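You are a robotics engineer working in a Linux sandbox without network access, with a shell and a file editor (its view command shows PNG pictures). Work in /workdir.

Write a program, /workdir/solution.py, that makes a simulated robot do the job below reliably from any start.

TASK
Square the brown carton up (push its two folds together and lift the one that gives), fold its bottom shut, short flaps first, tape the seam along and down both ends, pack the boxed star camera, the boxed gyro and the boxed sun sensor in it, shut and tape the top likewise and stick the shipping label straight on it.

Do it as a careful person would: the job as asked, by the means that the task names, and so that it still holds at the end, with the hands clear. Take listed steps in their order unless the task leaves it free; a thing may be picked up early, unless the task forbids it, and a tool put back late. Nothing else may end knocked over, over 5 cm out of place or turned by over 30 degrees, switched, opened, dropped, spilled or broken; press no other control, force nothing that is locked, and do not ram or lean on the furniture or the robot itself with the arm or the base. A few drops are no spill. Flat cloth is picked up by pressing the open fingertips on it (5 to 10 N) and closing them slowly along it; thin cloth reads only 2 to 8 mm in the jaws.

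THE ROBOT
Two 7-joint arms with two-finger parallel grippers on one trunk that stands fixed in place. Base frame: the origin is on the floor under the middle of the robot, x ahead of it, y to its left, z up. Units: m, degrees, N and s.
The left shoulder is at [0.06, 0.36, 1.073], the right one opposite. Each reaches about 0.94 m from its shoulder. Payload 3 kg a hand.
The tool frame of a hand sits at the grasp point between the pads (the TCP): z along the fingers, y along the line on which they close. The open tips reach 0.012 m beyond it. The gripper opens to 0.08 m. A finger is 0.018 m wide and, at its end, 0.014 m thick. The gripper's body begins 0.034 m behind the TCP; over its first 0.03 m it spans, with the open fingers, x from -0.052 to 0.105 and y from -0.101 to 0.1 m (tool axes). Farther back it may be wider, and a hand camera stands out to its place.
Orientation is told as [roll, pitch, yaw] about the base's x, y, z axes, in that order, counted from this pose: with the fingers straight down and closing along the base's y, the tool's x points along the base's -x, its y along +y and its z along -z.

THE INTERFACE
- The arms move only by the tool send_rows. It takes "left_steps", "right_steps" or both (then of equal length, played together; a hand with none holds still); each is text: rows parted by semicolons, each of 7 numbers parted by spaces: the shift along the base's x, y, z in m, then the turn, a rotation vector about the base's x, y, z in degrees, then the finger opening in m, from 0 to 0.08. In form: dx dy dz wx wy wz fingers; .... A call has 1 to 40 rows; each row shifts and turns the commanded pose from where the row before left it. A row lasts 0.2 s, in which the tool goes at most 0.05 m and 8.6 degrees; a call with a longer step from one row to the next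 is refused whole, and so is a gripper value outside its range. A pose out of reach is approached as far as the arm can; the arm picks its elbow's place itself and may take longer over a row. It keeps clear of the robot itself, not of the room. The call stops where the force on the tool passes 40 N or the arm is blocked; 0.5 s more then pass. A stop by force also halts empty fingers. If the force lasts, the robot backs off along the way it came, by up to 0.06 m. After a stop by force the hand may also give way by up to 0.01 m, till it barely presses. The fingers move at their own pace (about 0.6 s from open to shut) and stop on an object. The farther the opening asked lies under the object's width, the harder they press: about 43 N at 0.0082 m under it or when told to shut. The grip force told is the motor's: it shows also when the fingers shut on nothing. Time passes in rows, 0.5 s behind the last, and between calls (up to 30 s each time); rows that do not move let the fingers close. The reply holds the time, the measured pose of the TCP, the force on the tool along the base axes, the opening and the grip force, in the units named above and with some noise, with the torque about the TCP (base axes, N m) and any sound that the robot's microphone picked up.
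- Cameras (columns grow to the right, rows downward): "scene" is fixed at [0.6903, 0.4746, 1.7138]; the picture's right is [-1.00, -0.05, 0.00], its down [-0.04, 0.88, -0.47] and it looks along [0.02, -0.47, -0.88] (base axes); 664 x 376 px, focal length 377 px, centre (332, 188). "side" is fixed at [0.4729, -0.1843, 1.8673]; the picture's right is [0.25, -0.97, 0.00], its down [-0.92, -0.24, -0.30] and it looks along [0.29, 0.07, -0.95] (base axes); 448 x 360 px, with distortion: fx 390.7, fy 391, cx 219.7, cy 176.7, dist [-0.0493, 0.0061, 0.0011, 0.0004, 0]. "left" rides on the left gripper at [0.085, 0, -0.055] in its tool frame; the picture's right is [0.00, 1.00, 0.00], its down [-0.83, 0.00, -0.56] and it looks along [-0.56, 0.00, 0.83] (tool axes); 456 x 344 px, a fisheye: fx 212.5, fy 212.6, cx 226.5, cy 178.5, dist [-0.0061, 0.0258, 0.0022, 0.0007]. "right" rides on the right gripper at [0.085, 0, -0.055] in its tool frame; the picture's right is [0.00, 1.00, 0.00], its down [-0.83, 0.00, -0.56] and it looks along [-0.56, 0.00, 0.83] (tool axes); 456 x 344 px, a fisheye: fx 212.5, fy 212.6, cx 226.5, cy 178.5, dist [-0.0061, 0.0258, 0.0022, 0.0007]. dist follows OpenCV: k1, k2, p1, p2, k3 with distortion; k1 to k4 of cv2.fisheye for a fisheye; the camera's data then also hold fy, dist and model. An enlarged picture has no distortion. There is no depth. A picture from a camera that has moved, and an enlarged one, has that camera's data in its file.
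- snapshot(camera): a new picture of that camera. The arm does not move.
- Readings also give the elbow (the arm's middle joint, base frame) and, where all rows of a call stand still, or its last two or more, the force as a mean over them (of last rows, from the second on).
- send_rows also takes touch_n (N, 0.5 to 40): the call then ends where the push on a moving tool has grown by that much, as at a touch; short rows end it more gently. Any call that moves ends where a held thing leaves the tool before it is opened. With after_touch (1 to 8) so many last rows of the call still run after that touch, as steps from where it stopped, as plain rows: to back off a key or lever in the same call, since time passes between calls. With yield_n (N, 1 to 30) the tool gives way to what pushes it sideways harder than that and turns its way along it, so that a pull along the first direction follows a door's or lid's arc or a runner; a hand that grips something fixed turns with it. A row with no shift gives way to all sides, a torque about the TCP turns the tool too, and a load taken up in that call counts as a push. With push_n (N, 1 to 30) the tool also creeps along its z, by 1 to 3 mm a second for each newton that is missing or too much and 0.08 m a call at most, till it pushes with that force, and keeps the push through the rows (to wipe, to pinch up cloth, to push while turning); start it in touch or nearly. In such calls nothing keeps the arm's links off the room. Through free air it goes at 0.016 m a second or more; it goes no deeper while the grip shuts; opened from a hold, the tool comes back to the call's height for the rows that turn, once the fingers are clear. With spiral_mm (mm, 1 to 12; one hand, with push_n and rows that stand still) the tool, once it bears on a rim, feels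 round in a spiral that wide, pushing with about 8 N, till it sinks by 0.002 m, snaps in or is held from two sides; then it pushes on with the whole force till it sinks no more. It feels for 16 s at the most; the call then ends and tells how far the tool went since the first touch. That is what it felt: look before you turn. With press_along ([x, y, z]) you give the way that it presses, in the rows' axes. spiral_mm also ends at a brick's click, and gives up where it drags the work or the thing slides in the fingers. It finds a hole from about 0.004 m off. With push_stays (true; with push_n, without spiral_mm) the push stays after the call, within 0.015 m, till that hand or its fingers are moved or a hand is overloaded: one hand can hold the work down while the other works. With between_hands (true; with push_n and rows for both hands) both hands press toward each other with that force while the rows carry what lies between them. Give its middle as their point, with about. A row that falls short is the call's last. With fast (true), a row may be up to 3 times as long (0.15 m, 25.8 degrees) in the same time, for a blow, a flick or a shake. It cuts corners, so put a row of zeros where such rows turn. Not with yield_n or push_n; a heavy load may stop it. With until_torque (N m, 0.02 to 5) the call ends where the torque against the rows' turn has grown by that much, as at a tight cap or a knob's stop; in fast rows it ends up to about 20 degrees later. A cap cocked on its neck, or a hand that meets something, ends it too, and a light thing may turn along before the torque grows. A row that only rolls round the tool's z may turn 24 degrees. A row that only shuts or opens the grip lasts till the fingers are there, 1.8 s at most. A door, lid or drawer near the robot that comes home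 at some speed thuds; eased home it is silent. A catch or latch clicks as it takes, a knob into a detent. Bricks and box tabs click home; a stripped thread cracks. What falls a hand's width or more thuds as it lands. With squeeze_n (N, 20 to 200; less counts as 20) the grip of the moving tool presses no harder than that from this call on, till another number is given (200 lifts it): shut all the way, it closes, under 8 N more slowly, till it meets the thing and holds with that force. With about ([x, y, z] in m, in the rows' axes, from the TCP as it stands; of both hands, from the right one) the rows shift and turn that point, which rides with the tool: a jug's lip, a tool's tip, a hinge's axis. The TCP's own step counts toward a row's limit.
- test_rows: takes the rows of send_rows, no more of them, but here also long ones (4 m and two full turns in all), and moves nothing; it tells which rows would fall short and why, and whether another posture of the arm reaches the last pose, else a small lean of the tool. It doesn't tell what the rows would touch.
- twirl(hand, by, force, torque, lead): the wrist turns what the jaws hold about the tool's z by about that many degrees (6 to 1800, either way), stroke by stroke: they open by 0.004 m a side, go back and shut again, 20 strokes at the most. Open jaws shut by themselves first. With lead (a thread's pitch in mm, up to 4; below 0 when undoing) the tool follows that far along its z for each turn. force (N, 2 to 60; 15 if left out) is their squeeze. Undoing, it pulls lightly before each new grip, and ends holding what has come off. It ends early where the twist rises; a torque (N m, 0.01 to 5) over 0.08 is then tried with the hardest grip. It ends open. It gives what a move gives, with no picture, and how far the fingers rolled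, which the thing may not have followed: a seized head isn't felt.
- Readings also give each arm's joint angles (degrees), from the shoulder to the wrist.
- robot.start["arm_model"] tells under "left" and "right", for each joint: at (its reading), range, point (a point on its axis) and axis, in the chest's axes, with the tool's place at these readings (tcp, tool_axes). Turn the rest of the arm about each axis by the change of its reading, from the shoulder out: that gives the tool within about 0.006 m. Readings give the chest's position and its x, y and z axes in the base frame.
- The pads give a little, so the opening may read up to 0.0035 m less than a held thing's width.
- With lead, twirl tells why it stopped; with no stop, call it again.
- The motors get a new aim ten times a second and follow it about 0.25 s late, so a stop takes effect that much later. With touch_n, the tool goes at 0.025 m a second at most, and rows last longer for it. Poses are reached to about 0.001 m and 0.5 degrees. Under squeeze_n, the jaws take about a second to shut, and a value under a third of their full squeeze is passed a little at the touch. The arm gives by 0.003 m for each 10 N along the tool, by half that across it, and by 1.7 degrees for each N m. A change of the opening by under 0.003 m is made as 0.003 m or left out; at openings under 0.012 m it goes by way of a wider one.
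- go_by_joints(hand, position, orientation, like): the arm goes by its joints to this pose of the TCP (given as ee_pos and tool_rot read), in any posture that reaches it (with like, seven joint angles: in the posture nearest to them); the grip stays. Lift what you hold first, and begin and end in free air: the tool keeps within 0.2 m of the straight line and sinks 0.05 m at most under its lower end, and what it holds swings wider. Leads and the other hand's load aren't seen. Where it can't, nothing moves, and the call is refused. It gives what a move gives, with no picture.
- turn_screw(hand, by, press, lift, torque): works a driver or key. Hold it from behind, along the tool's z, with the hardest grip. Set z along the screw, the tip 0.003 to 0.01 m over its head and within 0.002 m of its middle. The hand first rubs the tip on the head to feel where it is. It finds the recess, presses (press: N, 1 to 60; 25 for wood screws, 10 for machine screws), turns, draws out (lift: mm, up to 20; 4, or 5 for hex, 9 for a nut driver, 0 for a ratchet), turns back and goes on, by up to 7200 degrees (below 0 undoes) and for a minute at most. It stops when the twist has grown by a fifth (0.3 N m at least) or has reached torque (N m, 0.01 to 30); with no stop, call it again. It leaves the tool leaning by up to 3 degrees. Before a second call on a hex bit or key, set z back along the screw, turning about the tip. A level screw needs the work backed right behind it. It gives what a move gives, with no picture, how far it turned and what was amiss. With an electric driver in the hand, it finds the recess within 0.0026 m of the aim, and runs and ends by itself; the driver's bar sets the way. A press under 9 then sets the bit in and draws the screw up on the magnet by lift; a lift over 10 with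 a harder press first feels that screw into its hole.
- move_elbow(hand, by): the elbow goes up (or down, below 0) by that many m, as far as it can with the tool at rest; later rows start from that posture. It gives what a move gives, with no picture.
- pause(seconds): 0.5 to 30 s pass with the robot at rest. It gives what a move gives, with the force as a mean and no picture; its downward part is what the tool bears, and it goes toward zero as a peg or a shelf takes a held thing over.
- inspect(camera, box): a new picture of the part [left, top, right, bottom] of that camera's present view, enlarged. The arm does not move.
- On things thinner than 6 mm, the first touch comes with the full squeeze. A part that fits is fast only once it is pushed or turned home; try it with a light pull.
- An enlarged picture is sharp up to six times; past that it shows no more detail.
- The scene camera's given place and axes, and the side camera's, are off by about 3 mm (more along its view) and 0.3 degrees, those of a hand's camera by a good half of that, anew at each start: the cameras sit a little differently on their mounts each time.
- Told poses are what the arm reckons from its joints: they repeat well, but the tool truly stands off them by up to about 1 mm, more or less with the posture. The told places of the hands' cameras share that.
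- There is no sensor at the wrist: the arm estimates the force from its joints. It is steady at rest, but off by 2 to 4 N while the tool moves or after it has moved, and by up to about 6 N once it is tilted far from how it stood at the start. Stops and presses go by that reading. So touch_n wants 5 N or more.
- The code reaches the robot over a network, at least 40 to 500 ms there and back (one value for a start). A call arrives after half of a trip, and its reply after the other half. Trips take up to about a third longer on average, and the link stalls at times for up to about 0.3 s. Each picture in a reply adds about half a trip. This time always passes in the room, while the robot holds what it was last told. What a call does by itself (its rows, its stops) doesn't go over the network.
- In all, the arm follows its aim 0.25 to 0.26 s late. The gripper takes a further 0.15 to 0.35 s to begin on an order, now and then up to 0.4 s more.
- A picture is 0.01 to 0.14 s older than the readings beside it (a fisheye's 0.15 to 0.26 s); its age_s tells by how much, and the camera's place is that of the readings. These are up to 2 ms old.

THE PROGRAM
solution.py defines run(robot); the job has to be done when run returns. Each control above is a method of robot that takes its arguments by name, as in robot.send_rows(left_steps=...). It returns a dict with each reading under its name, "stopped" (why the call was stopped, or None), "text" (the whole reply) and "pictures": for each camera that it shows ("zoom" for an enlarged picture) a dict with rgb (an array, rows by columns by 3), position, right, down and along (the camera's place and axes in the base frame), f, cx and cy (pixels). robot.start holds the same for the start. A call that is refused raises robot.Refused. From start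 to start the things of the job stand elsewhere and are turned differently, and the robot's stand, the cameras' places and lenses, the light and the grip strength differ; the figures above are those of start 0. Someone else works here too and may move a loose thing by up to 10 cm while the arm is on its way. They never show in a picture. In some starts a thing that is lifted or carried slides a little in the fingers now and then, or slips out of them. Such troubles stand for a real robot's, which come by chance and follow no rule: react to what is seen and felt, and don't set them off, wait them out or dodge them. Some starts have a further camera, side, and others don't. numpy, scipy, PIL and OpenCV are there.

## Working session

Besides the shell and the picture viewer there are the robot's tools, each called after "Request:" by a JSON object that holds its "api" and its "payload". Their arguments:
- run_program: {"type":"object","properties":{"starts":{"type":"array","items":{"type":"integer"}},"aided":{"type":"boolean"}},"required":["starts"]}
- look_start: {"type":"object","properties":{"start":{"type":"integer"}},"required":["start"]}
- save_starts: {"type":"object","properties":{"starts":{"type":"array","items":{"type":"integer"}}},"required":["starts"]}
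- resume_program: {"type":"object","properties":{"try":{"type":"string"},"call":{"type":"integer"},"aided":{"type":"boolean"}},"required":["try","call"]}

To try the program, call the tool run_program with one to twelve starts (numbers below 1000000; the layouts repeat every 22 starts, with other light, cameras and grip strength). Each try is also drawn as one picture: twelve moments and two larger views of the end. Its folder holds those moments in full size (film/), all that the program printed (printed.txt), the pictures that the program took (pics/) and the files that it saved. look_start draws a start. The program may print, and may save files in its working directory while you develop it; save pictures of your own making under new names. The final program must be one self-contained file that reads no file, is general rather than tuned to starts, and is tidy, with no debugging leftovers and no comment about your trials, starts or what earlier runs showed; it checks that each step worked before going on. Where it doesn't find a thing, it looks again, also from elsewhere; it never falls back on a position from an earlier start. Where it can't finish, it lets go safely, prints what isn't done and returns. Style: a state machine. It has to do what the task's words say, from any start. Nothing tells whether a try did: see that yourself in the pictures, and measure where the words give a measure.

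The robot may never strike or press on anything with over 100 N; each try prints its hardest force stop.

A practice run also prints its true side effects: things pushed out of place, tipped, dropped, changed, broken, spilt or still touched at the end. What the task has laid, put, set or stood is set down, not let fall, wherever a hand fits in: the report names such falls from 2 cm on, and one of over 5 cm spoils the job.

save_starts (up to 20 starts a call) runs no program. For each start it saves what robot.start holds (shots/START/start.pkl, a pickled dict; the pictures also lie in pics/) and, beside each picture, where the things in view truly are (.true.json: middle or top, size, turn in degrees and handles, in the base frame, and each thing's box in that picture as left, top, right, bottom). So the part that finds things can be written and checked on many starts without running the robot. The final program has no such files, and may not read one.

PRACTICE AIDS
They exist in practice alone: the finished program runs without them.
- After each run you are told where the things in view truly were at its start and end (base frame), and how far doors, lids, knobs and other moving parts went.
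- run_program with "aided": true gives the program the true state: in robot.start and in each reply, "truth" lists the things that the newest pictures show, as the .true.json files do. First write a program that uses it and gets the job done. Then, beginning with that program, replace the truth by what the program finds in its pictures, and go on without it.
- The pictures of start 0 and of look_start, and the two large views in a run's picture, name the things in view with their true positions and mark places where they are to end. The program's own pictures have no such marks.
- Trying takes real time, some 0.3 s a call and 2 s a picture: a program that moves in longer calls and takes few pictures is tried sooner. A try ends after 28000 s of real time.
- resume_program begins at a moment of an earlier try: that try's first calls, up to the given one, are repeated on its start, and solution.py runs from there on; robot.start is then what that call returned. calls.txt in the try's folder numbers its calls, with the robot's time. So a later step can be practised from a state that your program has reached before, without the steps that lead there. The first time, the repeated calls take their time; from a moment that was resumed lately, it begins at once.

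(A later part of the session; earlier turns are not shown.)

```bash
cd /workdir && sed -n 360,720p src/6_job.py
```

```text
        steps = [squaring_step(x, self.work_y, stage) for stage in sliding]
        body.move([both_shifted(steps[0], up=0.012)], speed=0.15)
        body.move(steps[:2], speed=0.025)
        body.move(squaring_steps(x, self.work_y, sliding[1:5]), speed=0.1)
        body.move(steps[5:], speed=0.02, dwell=1)
        if self.form == "flat" and body.force("left")[1] - body.force("right")[1] < 12:
            raise Trouble("the hands do not feel the carton's folds")
        body.move(squaring_steps(x, self.work_y, opening), speed=0.06, dwell=5)
        body.move(squaring_steps(x, self.work_y, EASING), speed=0.08)
        body.move([both_shifted(body.aim, up=0.04, outward=0.025)])
        return "check_squared"

    def check_squared(self):
        self.see_carton(("lying", (WORK_X, self.work_y, 0, 78)), ("lying", (WORK_X, self.work_y, 0, 25)),
                        ("lying", self.carton))
        if self.carton[3] < 8:
            self.form, self.carton[3] = "flat", 2
            return "survey"
        if self.carton[3] < 60:
            return "square_up"
        self.tick_off("squaring")
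        return "tip_over"

    def tip_over(self):
        body, tip = self.body, tipping(self.form, self.carton, self.work_y if self.form == "lying" else self.pack_y)
        beside = tipping_step(tip, 0, 0.018)
        self.travel(both_shifted(beside, up=0.1, outward=0.02))
        body.move([beside], speed=0.15)
        body.move([tipping_step(tip, 0, -0.007)], speed=0.03, dwell=1)
        if body.force("left")[1] - body.force("right")[1] < 10:
            raise Trouble("the hands do not feel the carton's walls")
        arc = [tipping_step(tip, share, -0.007, tip.height) for share in np.linspace(0, 1, 7)]
        body.move(arc + [tipping_step(tip, 1, -0.007, lift=0.008)], speed=0.1, spin=30)
        body.move([tipping_step(tip, 1, -0.007)], speed=0.02)
        body.move([tipping_step(tip, 1, 0.02)], speed=0.05)
        body.move([both_shifted(body.aim, up=0.1, outward=0.04)])
        return "check_tipped"

    def check_tipped(self):
        before = self.form
        self.see_carton({"lying": ("bottom", (WORK_X, self.work_y, 0, 0, 0, 0, 0, 0)),
                         "bottom": ("on end", (WORK_X + 0.01, self.pack_y, 0)),
                         "on end": ("top", (WORK_X + 0.01, self.pack_y, 90, 0, 0, 0, 0, 0))}[before], (before, self.carton))
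        if self.form in (before, "on end"):
            return "tip_over"
        return "fold_short_flaps" if self.form == "bottom" else "spread_flaps"

    def fold_short_flaps(self):
        body, step = self.body, partial(short_flap_step, *self.rim())
        self.travel(both_shifted(step(0, 0.045, 30, 0.04), up=0.07))
        down = [step(angle, 0.045, 30) for angle in range(60, 91, 15)] + [
            step(*stage) for stage in ((105, 0.045, 25), (120, 0.045, 17), (135, 0.044, 10), (150, 0.042, 3), (166, 0.04, 0))]
        body.move([step(0, 0.045, 30, 0.02)] + [step(angle, 0.045, 30) for angle in range(0, 60, 15)], speed=0.08)
        body.move(down, speed=0.06, dwell=20)
        body.move(down[::-1], speed=0.08)
        body.move([both_shifted(body.aim, up=0.1, outward=0.1)])
        self.carton[4:6] = 90
        self.see_carton()
        if min(self.carton[4:6]) < 60:
            raise Trouble("a short flap has sprung back")
        return "turn_for_taping"

    def drag(self, hand, short, to):
        """Pinch a flap and draw the carton to another place and turn."""
        body, x = self.body, self.carton
        angle, grip = (x[4], 0.04) if short else (max(x[7], -15), OPEN)
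        way = [flap_pinch(placed(at, RIM[self.form])[0], at[2], short, angle, 0.0) for at in np.linspace(x[:3], to, 9)]
        self.travel({OTHER[hand]: self.parked(OTHER[hand])})
        self.travel({hand: shifted(way[0], way[0].R[:, 2] * -0.06, grip)})
        body.move(solo(hand, gripping(way[0], grip)), speed=0.1)
        body.set_grip(hand, 0.0)
        body.move(solo(hand, *way), speed=0.1)
        body.set_grip(hand, grip)
        body.move(solo(hand, shifted(way[-1], way[-1].R[:, 2] * -0.06, grip)))
        self.see_carton((self.form, (*to, *x[3:])))
        if np.linalg.norm(self.carton[:2] - to[:2]) > 0.015 or abs(self.carton[2] - to[2]) > 4:
            raise Trouble("the carton has not followed the hand")

    def turn_for_taping(self):
        self.drag("right", False, vec(TAPE_X, self.tape_y, TAPE_TURN))
        return "fold_long_flaps"

    def fold_long_flaps(self):
        body, step = self.body, partial(long_flap_step, *self.rim())
        first = min(*self.carton[6:8], 0)
        tilt = 30 - 0.7 * first
        self.travel(both_shifted(step(first, 0.06, tilt, 0.03), up=0.07))
        body.move([step(first, 0.06, tilt, 0.015)], speed=0.12)
        inward = [step(first * 0.55, 0.06, 30 - 0.42 * first)] + [step(angle, 0.05, 30 + max(0, angle - 15) / 6) for angle in (0, 15, 30, 45)]
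        down = [step(angle, 0.05, 40) for angle in (60, 75, 90, 97)]
        body.move(inward + down, speed=0.05, dwell=25)
        body.move(down[::-1] + [step(45, 0.05, 40), step(30, 0.05, 40)], speed=0.08)
        self.carton[6:8] = 52
        self.see_carton()
        if min(self.carton[6:8]) < 38:
            raise Trouble("a long flap has sprung back")
        return "tape"

    def tape(self):
        body = self.body
        self.take_gun()
        top, M = self.rim(SHUT)
        across, seam = M[:, 0], M[:, 1]

        def beside_seam(up, out=0.0):
            return touching(top + across * (0.055 + out) + seam * 0.032 + UP * up, UP, leaning(across, -40), OPEN)

        self.travel({"left": shifted(shutting(top, M, 45), UP * 0.08), "right": taping_pose(top - across * 0.15, M, -0.1, 0.1, 30)})
        body.keep_posture("right", TAPE_POSTURE)
        self.firm_slip(0.004, 2.5)

        def roll(hold, *stations, **how):
            touched = body.move([{"left": hold, "right": taping_pose(top, M, *at)} for at in stations], **how)
            if body.pose("right").grip > 0.027:
                raise Trouble("the tape gun has caught on the carton")
            return touched

        hold = shutting(top, M, 90, 0.007)
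        body.move(solo("left", shutting(top, M, 38)))
        body.move(solo("left", *(shutting(top, M, angle) for angle in (50, 58, 66, 74, 82, 90)), hold), speed=0.017, dwell=2)
        roll(hold, (-0.15, 0.06, 30), (-0.14, -0.05, 30))
        if not roll(hold, (-0.112, -0.05, 30), touch=5):
            raise Trouble("the gun does not feel the carton")
        held = body.pose("right")
        wall = (held.p + held.R @ GUN_ROLLER - top) @ seam
        roll(hold, (wall + 0.004, -0.05, 30), speed=0.02, dwell=2)
        roll(hold, (wall + 0.004, -0.016, 30), speed=0.03)
        roll(hold, (wall - 0.003, -0.008, 30), (wall - 0.003, 0.008, 30), (wall + 0.006, 0.015, 28), speed=0.03)
        roll(hold, (-0.104, 0.014, 25), (-0.1, 0.003, 22), speed=0.02)
        roll(hold, (-0.06, 0.003, 15), (0, 0.003, 5), speed=0.05)
        body.move(solo("left", shifted(hold, UP * 0.045), shifted(hold, UP * 0.055 + across * 0.12), beside_seam(0.05, 0.05), beside_seam(0.01)))
        hold = beside_seam(-0.009)
        roll(hold, (0, 0.003, 5), speed=0.02)
        roll(hold, (0.05, 0.002, -25), (0.085, 0.001, -55), (0.104, 0, -70), speed=0.08, spin=35)
        roll(hold, (0.114, 0.011, -74), (0.128, 0.008, -78), (0.135, -0.003, -82), (0.134, -0.014, -85), speed=0.03)
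        roll(hold, (0.119, -0.014, -85), speed=0.02)
        roll(hold, (0.119, -0.055, -85), speed=0.03)
        roll(hold, (0.12, -0.055, -45), speed=0.1, spin=25)
        for along, angle in ((0.123, -35), (0.123, -31), (0.123, -27)):
            roll(hold, (along, -0.055, angle), speed=0.05, dwell=1)
            if "snap" in body.heard:
                break
        roll(hold, (0.16, -0.048, -35), speed=0.06)
        roll(hold, (0.16, 0.1, -35), speed=0.15)
        body.move(solo("left", beside_seam(0.02), beside_seam(0.06, 0.1)))
        self.carton[4:8] = 90
        return "put_gun_back"

    def put_gun_back(self):
        self.travel({"left": self.parked("left")})
        spot = self.gun_taken_from[0 if self.form == "top" else -1]
        self.put_on_table(spot, gun_grip(spot, 0.05))
        return "check_tape"

    def check_tape(self):
        pictures = self.see_carton()
        top = self.rim(SHUT)[0]
        pictures += self.look_from({hand: looking(top + eye, top - UP * 0.03) for hand, eye in TAPE_EYES.items()})
        far_end, seam, near_end = taped_shares(pictures, *self.rim(SHUT))
        if seam < 0.75 or min(far_end, near_end) < 0.5:
            return "tape"
        self.tick_off(self.form)
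        return "tip_over" if self.form == "bottom" else "take_label"

    def spread_flaps(self):
        """Bend the long flaps outward, to make room for the hand."""
        body, step = self.body, partial(long_flap_step, *self.rim(), inside=True)
        first = max(*self.carton[6:8], 0)
        self.travel(both_shifted(step(first, 0.055, 20, 0.016), up=0.045))
        body.move([step(first, 0.055, 20, 0.016)], speed=0.08)
        body.move([step(angle, 0.055, 20) for angle in (-20, -40, -55, -65)], speed=0.04, dwell=20)
        body.move([step(-45, 0.055, 20), step(-30, 0.06, 20)], speed=0.06)
        body.move([both_shifted(body.aim, up=0.06)])
        self.carton[6:8] = -35
        self.see_carton()
        if max(self.carton[6:8]) > -22:
            raise Trouble("a long flap has sprung back")
        return "pack"

    # ------------------------------------------------------------ states: packing

    def packing_pose(self, name):
        way, (rim, M) = PACKING[name], self.rim()
        x = vec(*(rim + M[:, 0] * (way.across - way.overhang))[:2], 0, FLOOR + way.floor)
        return box_grip(name, x, M[:, 0], way.lean, way.overhang, 0.0)

    def pack(self):
        body, name = self.body, self.to_do[0]
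        grip = self.take_box(name, packing_grips(name))
        if grip is None:
            self.move_box_aside(name, self.needed_room())
            return "pack"
        pose = self.packing_pose(name)
        self.travel({grip.hand: raised(pose, 0.975)})
        pose = making_up_for(pose, self.firm_slip(0.006, 7))
        body.move(solo(grip.hand, shifted(pose, UP * 0.1)), speed=0.15)
        self.set_down(pose, OPEN if PACKING[name].long_grip else 0.07)
        body.move(solo(grip.hand, raised(body.aim[grip.hand], 0.975)), speed=0.12)
        self.see_packed(name, body.look(grip.hand))
        return self.after_packing(name)

    def after_packing(self, name):
        self.tick_off(name)
        if name == "gyro":
            return "push_gyro_to_wall"
        self.see_carton()
        return "pack" if self.to_do[0] in BOXES else "turn_lengthwise"

    def see_packed(self, name, pictures):
        way, (rim, M) = PACKING[name], self.rim()
        guess = vec(*(rim + M[:, 0] * (way.across - way.overhang))[:2], self.carton[2] + 90 * way.long_grip, FLOOR + way.floor)
        x = find(name, pictures, near=[guess])
        if x is None:
            raise Trouble(f"the {name} is not seen in the carton")
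        return x

    def is_in_carton(self, name):
        rim, M = self.rim()
        picture, = self.look_from({"left": looking(rim + vec(-0.05, 0.02, 0.28), rim), "right": self.parked("right")})[:1]
        return any(np.all(np.abs((np.r_[spot, 0] - rim) @ M)[:2] < (HALF_WIDTH, HALF_LENGTH))
                   for spot in picture.spots(BOXES[name].colour, 0.05, 6e-4))

    def push_gyro_to_wall(self):
        body, hand, (rim, M) = self.body, "right", self.rim()
        foot = vec(*rim[:2], FLOOR + 0.036)

        def at(across, up=0.0):
            return Pose(foot + M[:, 0] * across + UP * up, leaning(M[:, 0], 35), 0.02)

        self.travel({"left": self.parked("left")})
        self.travel({hand: at(0.047, 0.18)})
        body.move(solo(hand, at(0.047, 0.05)), speed=0.15)
        body.move(solo(hand, at(0.047)), speed=0.06)
        body.move(solo(hand, at(0.015)), speed=0.03)
        body.move(solo(hand, at(0.03, 0.01), at(0.03, 0.18)), speed=0.12)
        self.see_packed("gyro", body.look(hand))
        self.see_carton()
        return "pack"

    def turn_lengthwise(self):
        self.drag("left", True, vec(WORK_X, self.pack_y, 0))
        return "fold_short_flaps"

    # ------------------------------------------------------------ states: the label

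    def take_label(self):
        body = self.body
        self.travel({"right": self.parked("right")})
        for _ in range(3):
            label, M = placed(self.places["label feeder"], FEEDER_TOP)
            eye = label + vec(-0.14, 0, 0.2)
            if not self.still_there("label feeder", self.look_from({"left": looking(eye, label)})):
                continue
            label, M = placed(self.places["label feeder"], FEEDER_TOP)
            ahead = M[:, 0]
            crease = label - ahead * 0.019

            self.swing = np.clip(35 - heading(ahead) + heading(label - body.arms["left"].points[1]), 0, 48)

            def at(back, up, grip, pitch=36):
                return pinching(crease - ahead * back + UP * up, ahead, pitch, self.swing, grip)

            self.travel({"left": at(0.075, 0.03, 0.03)}, PINCH_POSTURE)
            break
        else:
            raise Trouble("the label feeder keeps moving")
        body.move(solo("left", at(0.06, 0.003, 0.03)), speed=0.1)
        body.move(solo("left", at(0.018, 0.003, 0.03), at(0.0195, 0.016, 0.03)), speed=0.04)
        body.set_grip("left", 0.0)
        body.load["left"] = (label_parts(label, M)[0][1] - body.aim["left"].p) @ body.aim["left"].R
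        body.move(solo("left", at(0.06, 0.02, 0.0), at(0.12, 0.075, 0.0, 38)), speed=0.05)
        return "stick_label"

    def stick_label(self):
        body, (top, M) = self.body, self.rim(SHUT - 0.0015)
        ahead, across = -M[:, 1], M[:, 0]
        middle = top + across * LABEL_OFFSET
        far_end = middle + ahead * 0.057

        def laying(slope, pitch, up=0.0, grip=0.0, back=0.0):
            crease = far_end + (UP * sin(slope) - ahead * cos(slope)) * 0.0755 + UP * up
            return pinching(crease + (UP * sin(pitch) - ahead * cos(pitch)) * (0.024 + back), ahead, pitch, self.swing, grip)

        def pressing(along, up):
            return touching(middle + ahead * along + UP * up, UP, leaning(across, 50), 0.024)

        self.travel({"right": shifted(pressing(0.019, 0.08), across * -0.1)})
        body.move(solo("left", raised(body.aim["left"], laying(48, 38, 0.04).p[2]), laying(48, 38, 0.04)), speed=0.15)
        body.move(solo("left", laying(48, 38, 0.005), laying(30, 42), laying(15, 46), laying(3, 48)), speed=0.03, spin=15)
        body.move(solo("right", pressing(0.019, 0.03)), speed=0.1)
        body.move(solo("right", pressing(0.019, -0.006)), speed=0.03, dwell=3)
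        body.let_go("left", 0.014)
        body.move(solo("left", laying(3, 48, grip=0.02, back=0.03)), speed=0.02)
        body.move(solo("left", laying(3, 48, grip=0.02, back=0.08)), speed=0.08)
        self.travel({"left": self.parked("left")})
        for along in (-0.028, 0.028):
            body.move(solo("right", shifted(body.aim["right"], UP * 0.03), pressing(along, 0.024)), speed=0.1)
            body.move(solo("right", pressing(along, -0.006)), speed=0.03, dwell=5)
        body.move(solo("right", shifted(body.aim["right"], UP * 0.06)), speed=0.1)
        return "check_label"

    def check_label(self):
        pictures = self.see_carton()
        top, M = self.rim(SHUT - 0.0015)
        self.label = fit(pictures, lambda x: label_parts(*placed(x, top[2]), "paper"),
                         [(*(top + M[:, 0] * LABEL_OFFSET)[:2], self.carton[2] - 90)], (0.005, 0.005, 4))
        self.tick_off("label")
        return "finish"

    # ------------------------------------------------------------ states: after a trouble, and at the end

    def tick_off(self, step):
        self.to_do = [other for other in self.to_do if other != step]

    def free_hands(self):
        """Draw the hands back, and set a box or the gun down where it was taken from, unless it is lost."""
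        body, grasp = self.body, self.grasp
        if grasp and body.pose(grasp.hand).grip < 0.012:
            body.let_go(grasp.hand, 0.0)
            self.grasp = None
        body.back_off()
        if self.grasp:
            self.travel({OTHER[grasp.hand]: self.parked(OTHER[grasp.hand])})
            self.put_on_table(grasp.place, grasp.pose)

    def recover(self):
        """Free the hands, see where things are now, and take the work up again."""
        self.free_hands()
        following = self.RESUMED_AT.get(self.interrupted, self.interrupted)
        if self.form == "flat" and following != "check_squared":
            return "survey"
        if not following.startswith("check"):
            self.see_carton()
        if following == "pack" and self.to_do[0] not in self.places and self.to_do[0] in BOXES and self.is_in_carton(self.to_do[0]):
            following = self.after_packing(self.to_do[0])
        self.search("tape gun", *(name for name in BOXES if name in self.to_do))
        return following

    def finish(self):
        for _ in range(3):
            try:
                self.free_hands()
                self.travel({hand: self.parked(hand) for hand in HANDS})
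                break
            except (Trouble, self.body.robot.Refused) as trouble:
                print(f"finish: {trouble}")
        if self.to_do:
            print("Not done:", ", ".join(self.to_do))
        return "done"


def run(robot):
    Job(robot).run()
```

```bash
cd /workdir && cat src/2_vision.py src/3_things.py
```

```text
# ---------------------------------------------------------------- seeing

def ramp(x, middle, width):
    return np.clip((x - middle) / width + 0.5, 0, 1)


class Picture:
    """One picture of a hand camera, with a map from 0 to 1 for each colour of interest."""

    def __init__(self, data, hidden, white=None):
        self.rgb = cv2.GaussianBlur(np.asarray(data["rgb"], np.float32), (0, 0), 0.6)
        self.eye = np.array(data["position"], float)
        self.axes = nearest_rotation(np.column_stack([data["right"], data["down"], data["along"]]))
        self.focal, self.centre = vec(data["f"], data.get("fy", data["f"])), vec(data["cx"], data["cy"])
        self.fisheye = data.get("model") == "fisheye"
        self.dist = np.array(data["dist"], float) if data.get("dist") is not None else np.zeros(5)
        self.hidden = hidden
        self.white = self.table_colour() if white is None else white
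        self.maps = self.colour_maps()

    def project(self, points):
        """Pixel places of points, with the pixels' middles at whole numbers."""
        x, y, z = np.moveaxis((points - self.eye) @ self.axes, -1, 0)
        k, r = self.dist, np.hypot(x, y) + 1e-12
        if self.fisheye:
            t = np.arctan2(r, z)
            scale = t * (1 + k[0] * t ** 2 + k[1] * t ** 4 + k[2] * t ** 6 + k[3] * t ** 8) / r
        else:
            z = z.clip(1e-3)
            scale = (1 + k[0] * (r / z) ** 2 + k[1] * (r / z) ** 4) / z
        return np.stack([x * scale, y * scale], -1) * self.focal + self.centre - 0.5

    def sample(self, image, points):
        """The image's values at a grid of points, zero outside the picture."""
        uv = self.project(points).astype(np.float32)
        return cv2.remap(image, uv[..., 0], uv[..., 1], cv2.INTER_LINEAR)

    def table_colour(self):
        colours = self.sample(self.rgb, table_grid(0.55, 0.88, -0.55, 0.55, 0.01)).reshape(-1, 3)
        plain = (colours.max(1) > 60) & (colours.min(1) > 0.7 * colours.max(1))
        return np.median(colours[plain], axis=0)

    def colour_maps(self):
        r, g, b = np.moveaxis((self.rgb + 2) / (self.white + 2), -1, 0)
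        greenness, warmth = (2 * g - r - b) / (r + g + b), (r - b) / (r + b)
        lit = (self.rgb.max(2) > 12).astype(np.float32)
        maps = {"red": ramp(-greenness, 0.135, 0.1) * (warmth > 0.08),
                "green": ramp(greenness, 0.11, 0.08) * (g > r) * (g > b),
                "yellow": ramp(greenness, 0.075, 0.05) * (r >= g) * (warmth > 0.12),
                "blue": ramp(-warmth, 0.21, 0.1) * (b > g)}
        vivid = cv2.dilate(np.max(list(maps.values()), axis=0).astype(np.float32), np.ones((3, 3)))
        maps["card"] = ramp(warmth, 0.12, 0.08) * (1 - vivid)
        maps["dark"] = ramp(-(r + g + b) / 3, -0.62, 0.2) * ramp(-warmth, -0.03, 0.06) * (1 - vivid)
        maps["paper"] = 1 - ramp(warmth, 0.11, 0.08) * (1 - maps["red"])
        maps = {name: (m * lit).astype(np.float32) for name, m in maps.items()}
        for name in ("green", "yellow", "blue"):
            maps[name] = filled(maps[name])
        maps["vivid"] = np.max([maps[name] for name in ("red", "green", "yellow", "blue")], axis=0)
        maps["lit"], maps["warmth"] = cv2.erode(lit, np.ones((5, 5))), warmth.astype(np.float32)
        return maps

    def spots(self, colour, height, least_area, most_area=1.0, hidden=()):
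        """Places of the colour's patches over the table, taken to lie at this height, the largest first."""
        step = 0.004
        grid = table_grid(0.46, 1.1, -0.72, 0.66, step) + UP * height
        patches = (self.sample(self.maps[colour], grid) > 0.5) & ~hits(self.eye, grid, [*self.hidden, *hidden])
        _, _, stats, middles = cv2.connectedComponentsWithStats(patches.astype(np.uint8))
        areas = stats[1:, cv2.CC_STAT_AREA] * step ** 2
        return [grid[int(middles[1 + i, 1]), int(middles[1 + i, 0]), :2] for i in np.argsort(-areas)
                if least_area <= areas[i] <= most_area]


def table_grid(x0, x1, y0, y1, step):
    x, y = np.meshgrid(np.arange(x0, x1, step), np.arange(y0, y1, step))
    return np.stack([x, y, np.full_like(x, TABLE)], -1)


def filled(colour_map):
    """The map with each patch filled out to its convex outline, so that a box's white sticker counts too."""
    patches = cv2.morphologyEx((colour_map > 0.5).astype(np.uint8), cv2.MORPH_CLOSE, np.ones((3, 3)))
    inside = np.zeros_like(patches)
    for outline in cv2.findContours(patches, cv2.RETR_EXTERNAL, cv2.CHAIN_APPROX_SIMPLE)[0]:
        cv2.fillConvexPoly(inside, cv2.convexHull(outline), 1)
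    return np.maximum(colour_map, cv2.erode(inside, np.ones((3, 3))))


def hits(eye, points, blocks, margin=0.003):
    """Whether the rays from the eye through the points meet any of the blocks."""
    hit = np.zeros(points.shape[:-1], bool)
    rays = (points - eye).astype(np.float32)
    for b in blocks:
        origin, per = (eye - b.centre) @ b.R, 1 / (rays @ b.R.astype(np.float32) + 1e-9)
        middle, span = -origin.astype(np.float32) * per, (b.half + margin).astype(np.float32) * np.abs(per)
        enter, leave = middle - span, middle + span
        enter = np.maximum(np.maximum(enter[..., 0], enter[..., 1]), enter[..., 2])
        hit |= np.minimum(np.minimum(leave[..., 0], leave[..., 1]), leave[..., 2]) > np.maximum(enter, 0)
    return hit


class Window:
    """The part of a picture round a thing, as a pinhole view that scores outlines drawn into it.

    A pixel scores +1 for a colour that it has, -1 for one that it lacks, and 0 where something else is in the way.
    """

    SIZE = 240

    def __init__(self, picture, middle, radius, colours, hidden, decoys):
        distance = np.linalg.norm(middle - picture.eye)
        self.eye, self.axes = picture.eye, axes_from((middle - picture.eye) / distance, picture.axes[:, 1] + 1e-3)
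        reach = min(radius / np.sqrt(max(distance ** 2 - radius ** 2, 1e-6)), 1.5)
        self.focal = self.SIZE / 2 / reach
        self.pixel = distance / self.focal
        u, v = np.meshgrid(*[np.arange(self.SIZE) - self.SIZE / 2] * 2)
        points = self.eye + np.stack([u, v, np.full_like(u, self.focal)], -1) @ self.axes.T * self.pixel

        def covered(blocks):
            coarse = hits(self.eye, points[::2, ::2], blocks).astype(np.uint8)
            return cv2.resize(cv2.dilate(coarse, np.ones((2, 2))), u.shape, interpolation=cv2.INTER_NEAREST) > 0

        known = (picture.sample(picture.maps["lit"], points) > 0.9) & ~covered(picture.hidden + hidden)
        vivid, decoy = picture.sample(picture.maps["vivid"], points), covered(decoys)
        self.scores = {}
        for colour in colours:
            has = picture.sample(picture.maps[colour], points)
            score = (2 * has - 1) * known * (1 - (vivid - has).clip(0))
            score[decoy] = score[decoy].clip(None, 0)
            self.scores[colour] = cv2.GaussianBlur(score.astype(np.float32), (0, 0), 1.0)

    def masks(self, parts):
        """Where each colour shows when the convex parts are painted in their order."""
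        seen = (np.vstack([points for _, points in parts]) - self.eye) @ self.axes
        uv = (seen[:, :2] / seen[:, 2:].clip(0.01) * self.focal + self.SIZE / 2).clip(-2000, 2000)
        uv, first = np.rint(uv * 16).astype(np.int32), 0
        canvas, numbers = np.zeros((self.SIZE, self.SIZE), np.uint8), {c: i + 1 for i, c in enumerate(self.scores)}
        for colour, points in parts:
            cv2.fillConvexPoly(canvas, cv2.convexHull(uv[first:first + len(points)]), numbers.get(colour, 0), shift=4)
            first += len(points)
        return {colour: canvas == number for colour, number in numbers.items()}

    def score(self, parts):
        return sum(self.scores[c][mask].sum() for c, mask in self.masks(parts).items()) * self.pixel ** 2

    def agreement(self, parts):
        """Areas that agree with the outline, that disagree in and just round it, and of the whole outline."""
        right = wrong = whole = 0
        for colour, mask in self.masks(parts).items():
            score = self.scores[colour]
            around = (cv2.dilate(mask.astype(np.uint8), np.ones((21, 21))) > 0) & ~mask
            right += score[mask].clip(0).sum()
            wrong += score[around].clip(0).sum() - score[mask].clip(None, 0).sum()
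            whole += mask.sum()
        return vec(right, wrong, whole) * self.pixel ** 2


Fit = namedtuple("Fit", "x match seen")


def climb(value, x, steps, halvings):
    """Pattern search for the greatest value near x."""
    x, steps = np.array(x, float), np.array(steps, float)
    best = value(x)
    for _ in range(halvings):
        for _ in range(12):
            before = x
            for move in np.diag(steps)[steps > 0]:
                for trial in (x + move, x - move):
                    if (v := value(trial)) > best:
                        x, best = trial, v
                        break
            if x is before:
                break
            if (v := value(2 * x - before)) > best:
                x, best = 2 * x - before, v
        steps = steps / 2
    return best, x


def fit(pictures, shape, guesses, steps, hidden=(), decoys=(), roam=0.04):
    """The parameters with which shape(x), a list of coloured convex parts, best explains the pictures."""
    def windows(xs, margin):
        parts = [part for x in xs for part in shape(x)]
        points = np.vstack([p for _, p in parts])
        middle = (points.min(0) + points.max(0)) / 2
        radius = np.linalg.norm(points - middle, axis=1).max() + margin
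        colours = sorted({c for c, _ in parts if c})
        return [Window(p, middle, radius, colours, list(hidden), list(decoys)) for p in pictures]

    def valuer(views, guess):
        def value(x):
            parts = shape(x)
            return sum(w.score(parts) for w in views) - 3e-6 * np.abs((x - guess)[free] / steps[free]).sum()
        return value

    guesses, steps = np.array(guesses, float), np.array(steps, float)
    free = steps > 0
    views = windows(guesses, roam)
    x = max((climb(valuer(views, g), g, steps, 3) for g in guesses), key=lambda found: found[0])[1]
    views = windows([x], 0.015)
    x = climb(valuer(views, x), x, steps / 4, 5)[1]
    areas = np.array([w.agreement(shape(x)) for w in views])
    right, wrong, _ = areas.sum(0)
    return Fit(x, right / (right + wrong + 1e-9), (areas[:, 0] / (areas[:, 2] + 1e-9)).max())



class Outline:
    """The edge of a held thing's colour as the hand's camera saw it at the grip, to tell how it has slipped since."""

    STEPS = vec(0.004, 0.004, 4)

    def __init__(self, picture, pose, colour, part):
        self.colour = colour
        points = skin([part._replace(half=part.half + 0.003)], 0.0015)
        depths = self.depths(picture, self.edges(picture), points)
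        on_edge = np.abs(depths) < 0.8
        self.points, self.gripped = (points[on_edge] - pose.p) @ pose.R, depths[on_edge]

    def edges(self, picture):
        """How many pixels deep each pixel lies in the colour, below zero outside it."""
        inside = (picture.maps[self.colour] > 0.5).astype(np.uint8)
        return cv2.distanceTransform(inside, cv2.DIST_L2, 5) - cv2.distanceTransform(1 - inside, cv2.DIST_L2, 5)

    @staticmethod
    def depths(picture, edges, points):
        lit, depths = (picture.sample(image, points[None])[0] for image in (picture.maps["lit"], edges))
        return np.where((lit > 0.99) & ~hits(picture.eye, points, picture.hidden, 0.002), depths, np.nan)

    def slip(self, picture, pose):
        """The thing's shift along the tool's x and z and its turn between the pads; None if it is not seen there."""
        edges = self.edges(picture)

        def value(slip):
            held = slipped(pose, slip)
            errors = self.depths(picture, edges, held.p + self.points @ held.R.T) - self.gripped
            return -np.nan_to_num(np.log1p(errors ** 2), nan=1.5).mean() - 0.03 * np.abs(slip / self.STEPS).sum()

        best, slip = max((climb(value, (0, 0, turn), self.STEPS, 6) for turn in (0, -12, 12)), key=lambda found: found[0])
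        return slip if best > -2.2 else None


# ---------------------------------------------------------------- the things on the table

Box = namedtuple("Box", "colour size")
BOXES = {"gyro": Box("blue", vec(0.075, 0.052, 0.04)), "sun sensor": Box("yellow", vec(0.07, 0.045, 0.032)),
         "star camera": Box("green", vec(0.095, 0.052, 0.042))}
HALF_LENGTH, HALF_WIDTH, CARD, FLAP = 0.11, 0.075, 0.0035, 0.075
HALF_TUBE = 0.1265
RIM = {"bottom": TABLE + 0.1735, "top": TABLE + 0.0995}
FEEDER_TOP = TABLE + 0.075
GUN_HUB = vec(0.036, 0.0085, 0)
LOOSE_THINGS = ("tape gun", "label feeder", *BOXES)
CIRCLE = np.array([vec(cos(a), sin(a), 0) for a in range(0, 360, 15)])


def placed(x, height=TABLE):
    """Origin and axes of a thing whose parameters begin with x, y and turn."""
    return vec(x[0], x[1], height), rot_z(x[2])


def box_blocks(name, x):
    size = BOXES[name].size
    return [block(*placed(x, x[3]), size * (-0.5, -0.5, 0), size * (0.5, 0.5, 1))]


def box_shape(name, x):
    return [(BOXES[name].colour, corners(box_blocks(name, x)[0]))]


def gun_blocks(x):
    return [block(*placed(x), (-0.153, -0.028, 0.013), (-0.026, -0.006, 0.045)),
            block(*placed(x), (-0.002, -0.046, 0), (0.074, 0.063, 0.056)),
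            block(*placed(x), (-0.018, -0.03, 0), (0.09, 0.047, 0.056)),
            block(*placed(x), (-0.04, -0.063, 0), (0.154, -0.005, 0.056))]


def gun_shape(x):
    origin, M = placed(x)
    hub = origin + M @ GUN_HUB
    roll = np.vstack([hub + CIRCLE * 0.054 + UP * z for z in (0.005, 0.053)])
    return [("red", corners(gun_blocks(x)[0])), (None, roll), ("red", hub + CIRCLE * 0.037 + UP * 0.056)]


def label_parts(origin, M, colour=None):
    """The label, with its barcode end toward -x of these axes."""
    return [(colour, corners(block(origin, M, (-0.057, -0.038, 0), (0.057, 0.038, 0)))),
            ("red", corners(block(origin, M, (-0.0115, -0.0335, 0), (0.0045, 0.0335, 0))))]


def feeder_blocks(x):
    return [block(*placed(x), (-0.03, -0.06, 0), (0.085, 0.06, 0.074)),
            block(*placed(x), (-0.057, -0.038, 0.07), (0, 0.038, 0.075))]


def feeder_shape(x):
    return [("dark", corners(feeder_blocks(x)[0]))] + label_parts(*placed(x, FEEDER_TOP))


def leaflet_plane(x):
    origin, M = placed(x, TABLE + 0.133)
    return origin, M @ rot_y(36)


def leaflet_blocks(x):
    return [block(*leaflet_plane(x), (-0.005, -0.21, -0.165), (0.01, 0.21, 0.165))]


def leaflet_shape(x):
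    return [("card", corners(block(*leaflet_plane(x), (0, low, -0.148), (0, high, -0.078))))
            for low, high in ((0.06, 0.145), (-0.153, -0.052))]


def tube_ring(x):
    """The four folds of the carton lying on a long wall (middle x[:2]), opened from flat by the angle x[3]."""
    origin, M = placed(x)
    half = M[:, 1] * (HALF_LENGTH + CARD * sin(x[3]))
    rise = 2 * HALF_WIDTH * (UP * sin(x[3]) - M[:, 1] * cos(x[3])) + UP * 2 * CARD
    return np.array([origin - half, origin + half, origin + half + rise, origin - half + rise])


def tube_shape(x):
    ring, along = tube_ring(x), rot_z(x[2])[:, 0] * HALF_TUBE
    return [("card", np.vstack([ring[[i - 1, i]] + along, ring[[i - 1, i]] - along])) for i in range(4)]


def tube_blocks(x):
    origin, M = placed(x)
    ring = (tube_ring(x) - origin) @ M
    return [block(origin, M, ring.min(0) - (HALF_TUBE, 0, 0), ring.max(0) + (HALF_TUBE, 0, 0))]


def on_end_blocks(x):
    """The carton standing on a short wall (walls' middle x[:2]), its open end toward -x of its axes."""
    return [block(*placed(x), (-HALF_TUBE, -HALF_WIDTH - CARD, 0), (0.058, HALF_WIDTH + CARD, 2 * (HALF_LENGTH + CARD)))]


def on_end_shape(x):
    return [("card", corners(on_end_blocks(x)[0]))]


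def standing_shape(end, x):
    """The carton with this end up. x: middle, turn, shear, and how far the short and the long flaps lean in.

    The seam runs along y of its axes; of each pair of flaps, the one on the positive side comes first.
    """
    rim, M = placed(x, RIM[end])
    seam, across = M[:, 1], rot_z(x[2] + x[3])[:, 0]
    ring = np.array([i * (HALF_LENGTH + CARD) * seam + j * (HALF_WIDTH + CARD) * across for i in (-1, 1) for j in (-1, 1)])
    parts = [np.vstack([ring + rim + UP * CARD, ring + placed(x)[0]])]
    for lean, side in zip(x[4:6], (1, -1)):
        edge = rim + side * (HALF_LENGTH + CARD / 2) * seam + np.outer((-1, 1), across * HALF_WIDTH)
        parts.append(np.vstack([edge, edge + FLAP * (UP * cos(lean) - side * seam * sin(lean))]))
    for lean, side in zip(x[6:8], (1, -1)):
        edge = rim + UP * CARD + side * (HALF_WIDTH + CARD / 2) * across + np.outer((-1, 1), seam * HALF_LENGTH)
        parts.append(np.vstack([edge, edge + FLAP * (UP * cos(lean) - side * M[:, 0] * sin(lean))]))
    return [("card", points) for points in parts]


def standing_blocks(end, x):
    origin, M = placed(x)
    parts = [(points - origin) @ M for _, points in standing_shape(end, x)]
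    return [block(origin, M, points.min(0), points.max(0)) for points in parts]


Model = namedtuple("Model", "shape blocks steps")
MODELS = {"tape gun": Model(gun_shape, gun_blocks, (0.01, 0.01, 6)),
          "label feeder": Model(feeder_shape, feeder_blocks, (0.008, 0.008, 8)),
          "leaflet": Model(leaflet_shape, leaflet_blocks, (0.01, 0.02, 5)),
          **{name: Model(partial(box_shape, name), partial(box_blocks, name), (0.01, 0.01, 15, 0)) for name in BOXES},
          "flat": Model(tube_shape, tube_blocks, (0.015, 0.015, 6, 0)),
          "lying": Model(tube_shape, tube_blocks, (0.01, 0.01, 4, 8)),
          "on end": Model(on_end_shape, on_end_blocks, (0.01, 0.01, 4)),
          **{end: Model(partial(standing_shape, end), partial(standing_blocks, end), (0.008, 0.008, 4, 2, 12, 12, 12, 12))
             for end in RIM}}


def first_guesses(name, pictures, hidden):
    """For each place where the thing's colour shows, some parameters to start a fit from."""
    def spots(colour, height, *areas):
        return distinct([spot for p in pictures for spot in p.spots(colour, height, *areas, hidden=hidden)[:3]])

    if name in BOXES:
        colour, size = BOXES[name]
        return [[(*spot, turn, TABLE) for turn in (0, 45, 90, 135)] for spot in spots(colour, size[2] * 0.8, 6e-4)]
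    if name == "tape gun":
        return [[(*(spot - rot_z(turn)[:2] @ GUN_HUB), turn) for turn in range(-180, 180, 30)]
                for spot in spots("red", 0.05, 2.5e-3)]
    if name == "label feeder":
        return [[(*spot, turn) for turn in range(-180, 180, 45)] for spot in spots("red", FEEDER_TOP - TABLE, 3e-4, 2e-3)]
    if name == "leaflet":
        return [[(*(spot + (0.067, side)), 0)] for spot in spots("card", 0.04, 2e-3, 0.012) for side in (0.1, -0.1)]
    return [[(*(spot + 0.075 * rot_z(turn)[:2, 1]), turn, 2) for turn in (0, -30, 30)] for spot in spots("card", 0.01, 0.03)]


def find(name, pictures, hidden=(), decoys=(), near=None):
    """Parameters of the thing, or of the carton in this form, from a fit near a place or anywhere; None if unseen."""
    groups = first_guesses(name, pictures, hidden) if near is None else [near]
    fits = [fit(pictures, MODELS[name].shape, guesses, MODELS[name].steps, hidden, decoys) for guesses in groups]
    if name == "leaflet":
        return best_fit([f for f in fits if f.x[0] > 0.9 and abs(f.x[2]) < 40], 0.5, 0.2)
    return best_fit(fits, 0.7 if name in LOOSE_THINGS else 0.9)


def distinct(spots, apart=0.04):
    kept = []
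    for spot in spots:
        if all(np.linalg.norm(spot - other) > apart for other in kept):
            kept.append(spot)
    return kept


def best_fit(fits, match, seen=0.4):
    """Parameters of the best of the fits that explain the pictures well enough, or None."""
    good = [f for f in fits if f.match > match and f.seen > seen]
    return max(good, key=lambda f: f.match * f.seen).x if good else None


def taped_shares(pictures, top, M):
    """How much of the far end, the seam and the near end looks warmer than the card beside it, as tape does."""
    across, seam = M[:, 0], M[:, 1]
    ends = [(top + seam * side * (HALF_LENGTH + CARD) - np.outer(np.linspace(0.01, 0.04, 12), UP), seam * side)
            for side in (-1, 1)]
    shares = []
    for line, normal in (ends[0], (top + np.outer(np.linspace(-0.1, 0.1, 40), seam), UP), ends[1]):
        taped = np.zeros(len(line), bool)
        for p in pictures:
            if unit(p.eye - line[0]) @ normal > 0.2:
                warmth = p.sample(p.maps["warmth"], line + across * vec(-0.055, 0.055, -0.01, 0.01)[:, None, None])
                taped |= warmth[2:].min(0) > warmth[:2].mean(0) + 0.06
        shares.append(taped.mean())
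    return shares
```

```bash
cd /workdir && cat tail.py cfg.py lg.sh; ls runs | tail -8; W=230 ./lg.sh 048_start0 take_label stick_label | head -60
```

```text
# ================================================================ development tail (not in the final program)
import sys, os, pickle, time, traceback
np.set_printoptions(precision=4, suppress=True, linewidth=220, legacy='1.25')
exec(open('/workdir/cfg.py').read())
SHOW = []
class Tap:
    def __init__(s, robot): s._r = robot; s.start = robot.start; s.Refused = robot.Refused; s.n = 0; s.t = robot.start.get('t', 0); s.truth = {}; s.note(robot.start)
    def note(s, r):
        if r.get('truth'): s.truth = {t['name']: t for t in r['truth']}
    def __getattr__(s, name):
        fn = getattr(s._r, name)
        def call(**k):
            fr = sys._getframe(1)
            while fr.f_back and not isinstance(fr.f_locals.get('self'), Job): fr = fr.f_back
            try: r = fn(**k)
            except Exception as e:
                print(f'  REFUSED {name}: {str(e)[:300]}'); raise
            s.n += 1; s.t = r.get('t', s.t); s.note(r)
            line = f'  [{s.n} {s.t:.0f}s] {fr.f_code.co_name}:{fr.f_lineno} {name[:4]}'
            if 'left_ee_pos' in r:
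                for h in HANDS:
                    if h + '_steps' in k or k.get('hand') == h:
                        line += f" | {h[0].upper()} {np.array(r[h+'_ee_pos'])} F{np.round(r[h+'_force']).astype(int)} g{r[h+'_grip_width']} q{np.round(r[h+'_joint angles']).astype(int)}"
                ex = [l for l in r['text'].split('\n') if l and not l.startswith(('t:', 'left_', 'right_', 'chest', 'left joints allow', 'right joints allow', 'hardest press', 'stops so far'))]
                if ex: line += '\n      TEXT ' + ' / '.join(ex)[:400]
                if any(w in fr.f_code.co_name for w in WATCH): line += '\n      ' + s.brief()
                if fr.f_code.co_name == 'tape' and 'top' in fr.f_locals:
                    P = Pose(vec(*r['right_ee_pos']), Rotation.from_euler('xyz', r['right_tool_rot'], degrees=True).as_matrix() @ FINGERS_DOWN, 0)
                    line += ' roller ' + str(((P.p + P.R @ GUN_ROLLER - fr.f_locals['top']) @ fr.f_locals['M']).round(4))
            else: line += ' ' + str(k.get('camera'))
            print(' '.join(line.split(' ')).replace('   ', ' ').replace('  ', ' '), flush=True)
            return r
        return call
    def brief(s, keys=None):
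        out = []
        for n, t in s.truth.items():
            if keys and not any(k in n for k in keys): continue
            if 'now' in t:
                if 'back wall' in n or 'right wall' in n: continue
                w = n.split()[2:]; out.append(f"{w[0][0]}{w[1][0]}={t['now']}" if n.startswith('brown') else f"{n}={t['now']}")
            elif keys or n == 'brown carton' or any(k in n for k in SHOW): out.append(f"{n.replace('boxed ', '')} {t.get('centre', t.get('top'))} y{t.get('yaw')} t{t.get('tilt')}")
        return 'truth: ' + ' '.join(out)
_find, _fit = find, fit
def fit(*a, **k):
    f = _fit(*a, **k); FITS.append(f); return f
FITS = []
def find(name, *a, **k):
    del FITS[:]; x = _find(name, *a, **k)
    key = {'tape gun': ('gun',), 'label feeder': ('label',), 'leaflet': ('leaflet',)}.get(name, (name,) if name in BOXES else ('brown',))
    print(f'    find {name}: {x} fits', [(round(f.match, 2), round(f.seen, 2)) + (() if x is not None else (f.x.round(3).tolist(),)) for f in FITS], TAP.brief(key)); return x
_slip = Job.slip
def slip(self):
    x = None
    try: x = _slip(self)
    finally: print('    slip', self.grasp.name, x, TAP.brief((self.grasp.name,)))
    return x
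Job.slip = slip
_shares = taped_shares
def taped_shares(*a):
    s = _shares(*a); print('    shares', np.round(s, 2)); return s
def run(robot):
    global TAP
    so = sys.stdout; sys.stdout = open('log.txt', 'w'); w0 = time.time(); summary = []
    try:
        TAP = Tap(robot)
        if 'arm_model' not in robot.start or robot.start.get('t', 0) > 1:
            n, job = pickle.load(open('/workdir/runs/' + RESUME, 'rb')); job.body.robot = TAP; TAP.n = n
            for k, v in Job(type('R', (), {'start': pickle.load(open('/workdir/shots/0/start.pkl', 'rb'))})).__dict__.items(): job.__dict__.setdefault(k, v)
        else: job = Job(TAP)
        while job.state != 'done':
            job.body.robot = None; pickle.dump((TAP.n, job), open(f'state_{TAP.n}.pkl', 'wb')); job.body.robot = TAP
            state = job.state; print(f'STATE {state} call {TAP.n} t={TAP.t:.0f} wall={time.time()-w0:.0f}', flush=True)
            SHOW[:] = ['shipping'] if 'label' in state else job.to_do[:1] if state == 'pack' else ['gyro'] if 'gyro' in state else []
            if hook(job): break
            job.step()
        if hasattr(job, 'label'): print('LABEL', job.label, TAP.brief(('shipping', 'inside')))
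        so.write(f'last state {state} t={TAP.t:.0f}\n')
    except Exception:
        traceback.print_exc(file=sys.stdout); so.write(traceback.format_exc()[-500:])
    finally:
        sys.stdout.close(); sys.stdout = so
        so.write(''.join(l for l in open('log.txt') if not l.startswith((' ', 'STATE', 'Trace')))[:500])
RESUME=None
WATCH=('square_up','tip_over','fold_','spread','drag','tape','label','pack','push_gyro','set_down','take')
def hook(job): return False
#!/bin/bash
# lg.sh run [from] [to]
sed -n "/STATE ${2:-}/,/STATE ${3:-zzz}/p" /workdir/runs/$1/log.txt | grep -v " snap \(left\|right\)" | sed 's/q\[[^]]*\]//g; s/truth: brown carton//; s/ [lr]t=-\?0.[0-9]//g; s/ send//; s/; the commanded pose.*//; s/the force on the tool //; s/  */ /g' | cut -c1-${W:-200}
045_start17
045_start4
046_start1
047_start1
048_start0
048_start17
048_start2
048_start4
STATE take_label call 490 t=934 wall=1764
 [491 939s] travel:1174 | R [ 0.5495 -0.4204 1.0992] F[2 0 0] g0.08 
 [492 942s] look_from:1178 | L [0.7897 0.3276 0.9606] F[0 1 0] g0.0798 
 find label feeder: [ 0.8435 0.3268 23.5 ] fits [(0.93, 0.76)] truth: shipping label [0.844, 0.329, 0.815] y-66.0 t0 label feeder [0.868, 0.339, 0.777] y-66.0 t0
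 [494 944s] travel:1174 | L [0.7199 0.3275 1.0701] F[ 1 0 -1] g0.0798 
 [495 947s] travel:1174 go_b | L [0.7198 0.2834 1.07 ] F[-1 0 2] g0.0798 
 [496 950s] travel:1174 | L [0.7501 0.2834 0.8515] F[-1 1 1] g0.0302 
 [497 951s] take_label:1735 | L [0.7629 0.2897 0.8254] F[-2 0 2] g0.0302 
 [0.627, -0.104, 0.792] y162.0 t90 shipping label [0.844, 0.329, 0.815] y-66.0 t0 bt=90.4 bb=90.0 lt=90.7 lw=87.5 lb=89.7 ft=90.3 fb=90.0
 [498 953s] take_label:1736 | L [0.7997 0.3057 0.8381] F[-2 -1 0] g0.0302 
 [0.627, -0.104, 0.792] y162.0 t90 shipping label [0.845, 0.329, 0.82] y-66.0 t0 bt=90.4 bb=90.0 lt=90.7 lw=87.5 lb=89.7 ft=90.3
 [499 955s] take_label:1737 | L [0.7998 0.3058 0.8381] F[-2 -1 0] g0.0004 
 [0.627, -0.104, 0.792] y162.0 t90 shipping label [0.847, 0.33, 0.827] y-66.0 t0 bt=90.4 bb=90.0 lt=90.7 lw=87.5 lb=89.7 ft=90.3
 [500 959s] take_label:1739 | L [0.7075 0.2675 0.8979] F[ 0 -1 1] g0.0004 
 [0.627, -0.104, 0.792] y162.0 t90 shipping label [0.741, 0.285, 0.856] y-66.0 t51 bt=90.4 bb=90.0 lt=90.7 ft=90.3 lw=87.5 lb=89.7 fb=90.0
STATE stick_label call 500 t=959 wall=1804
```

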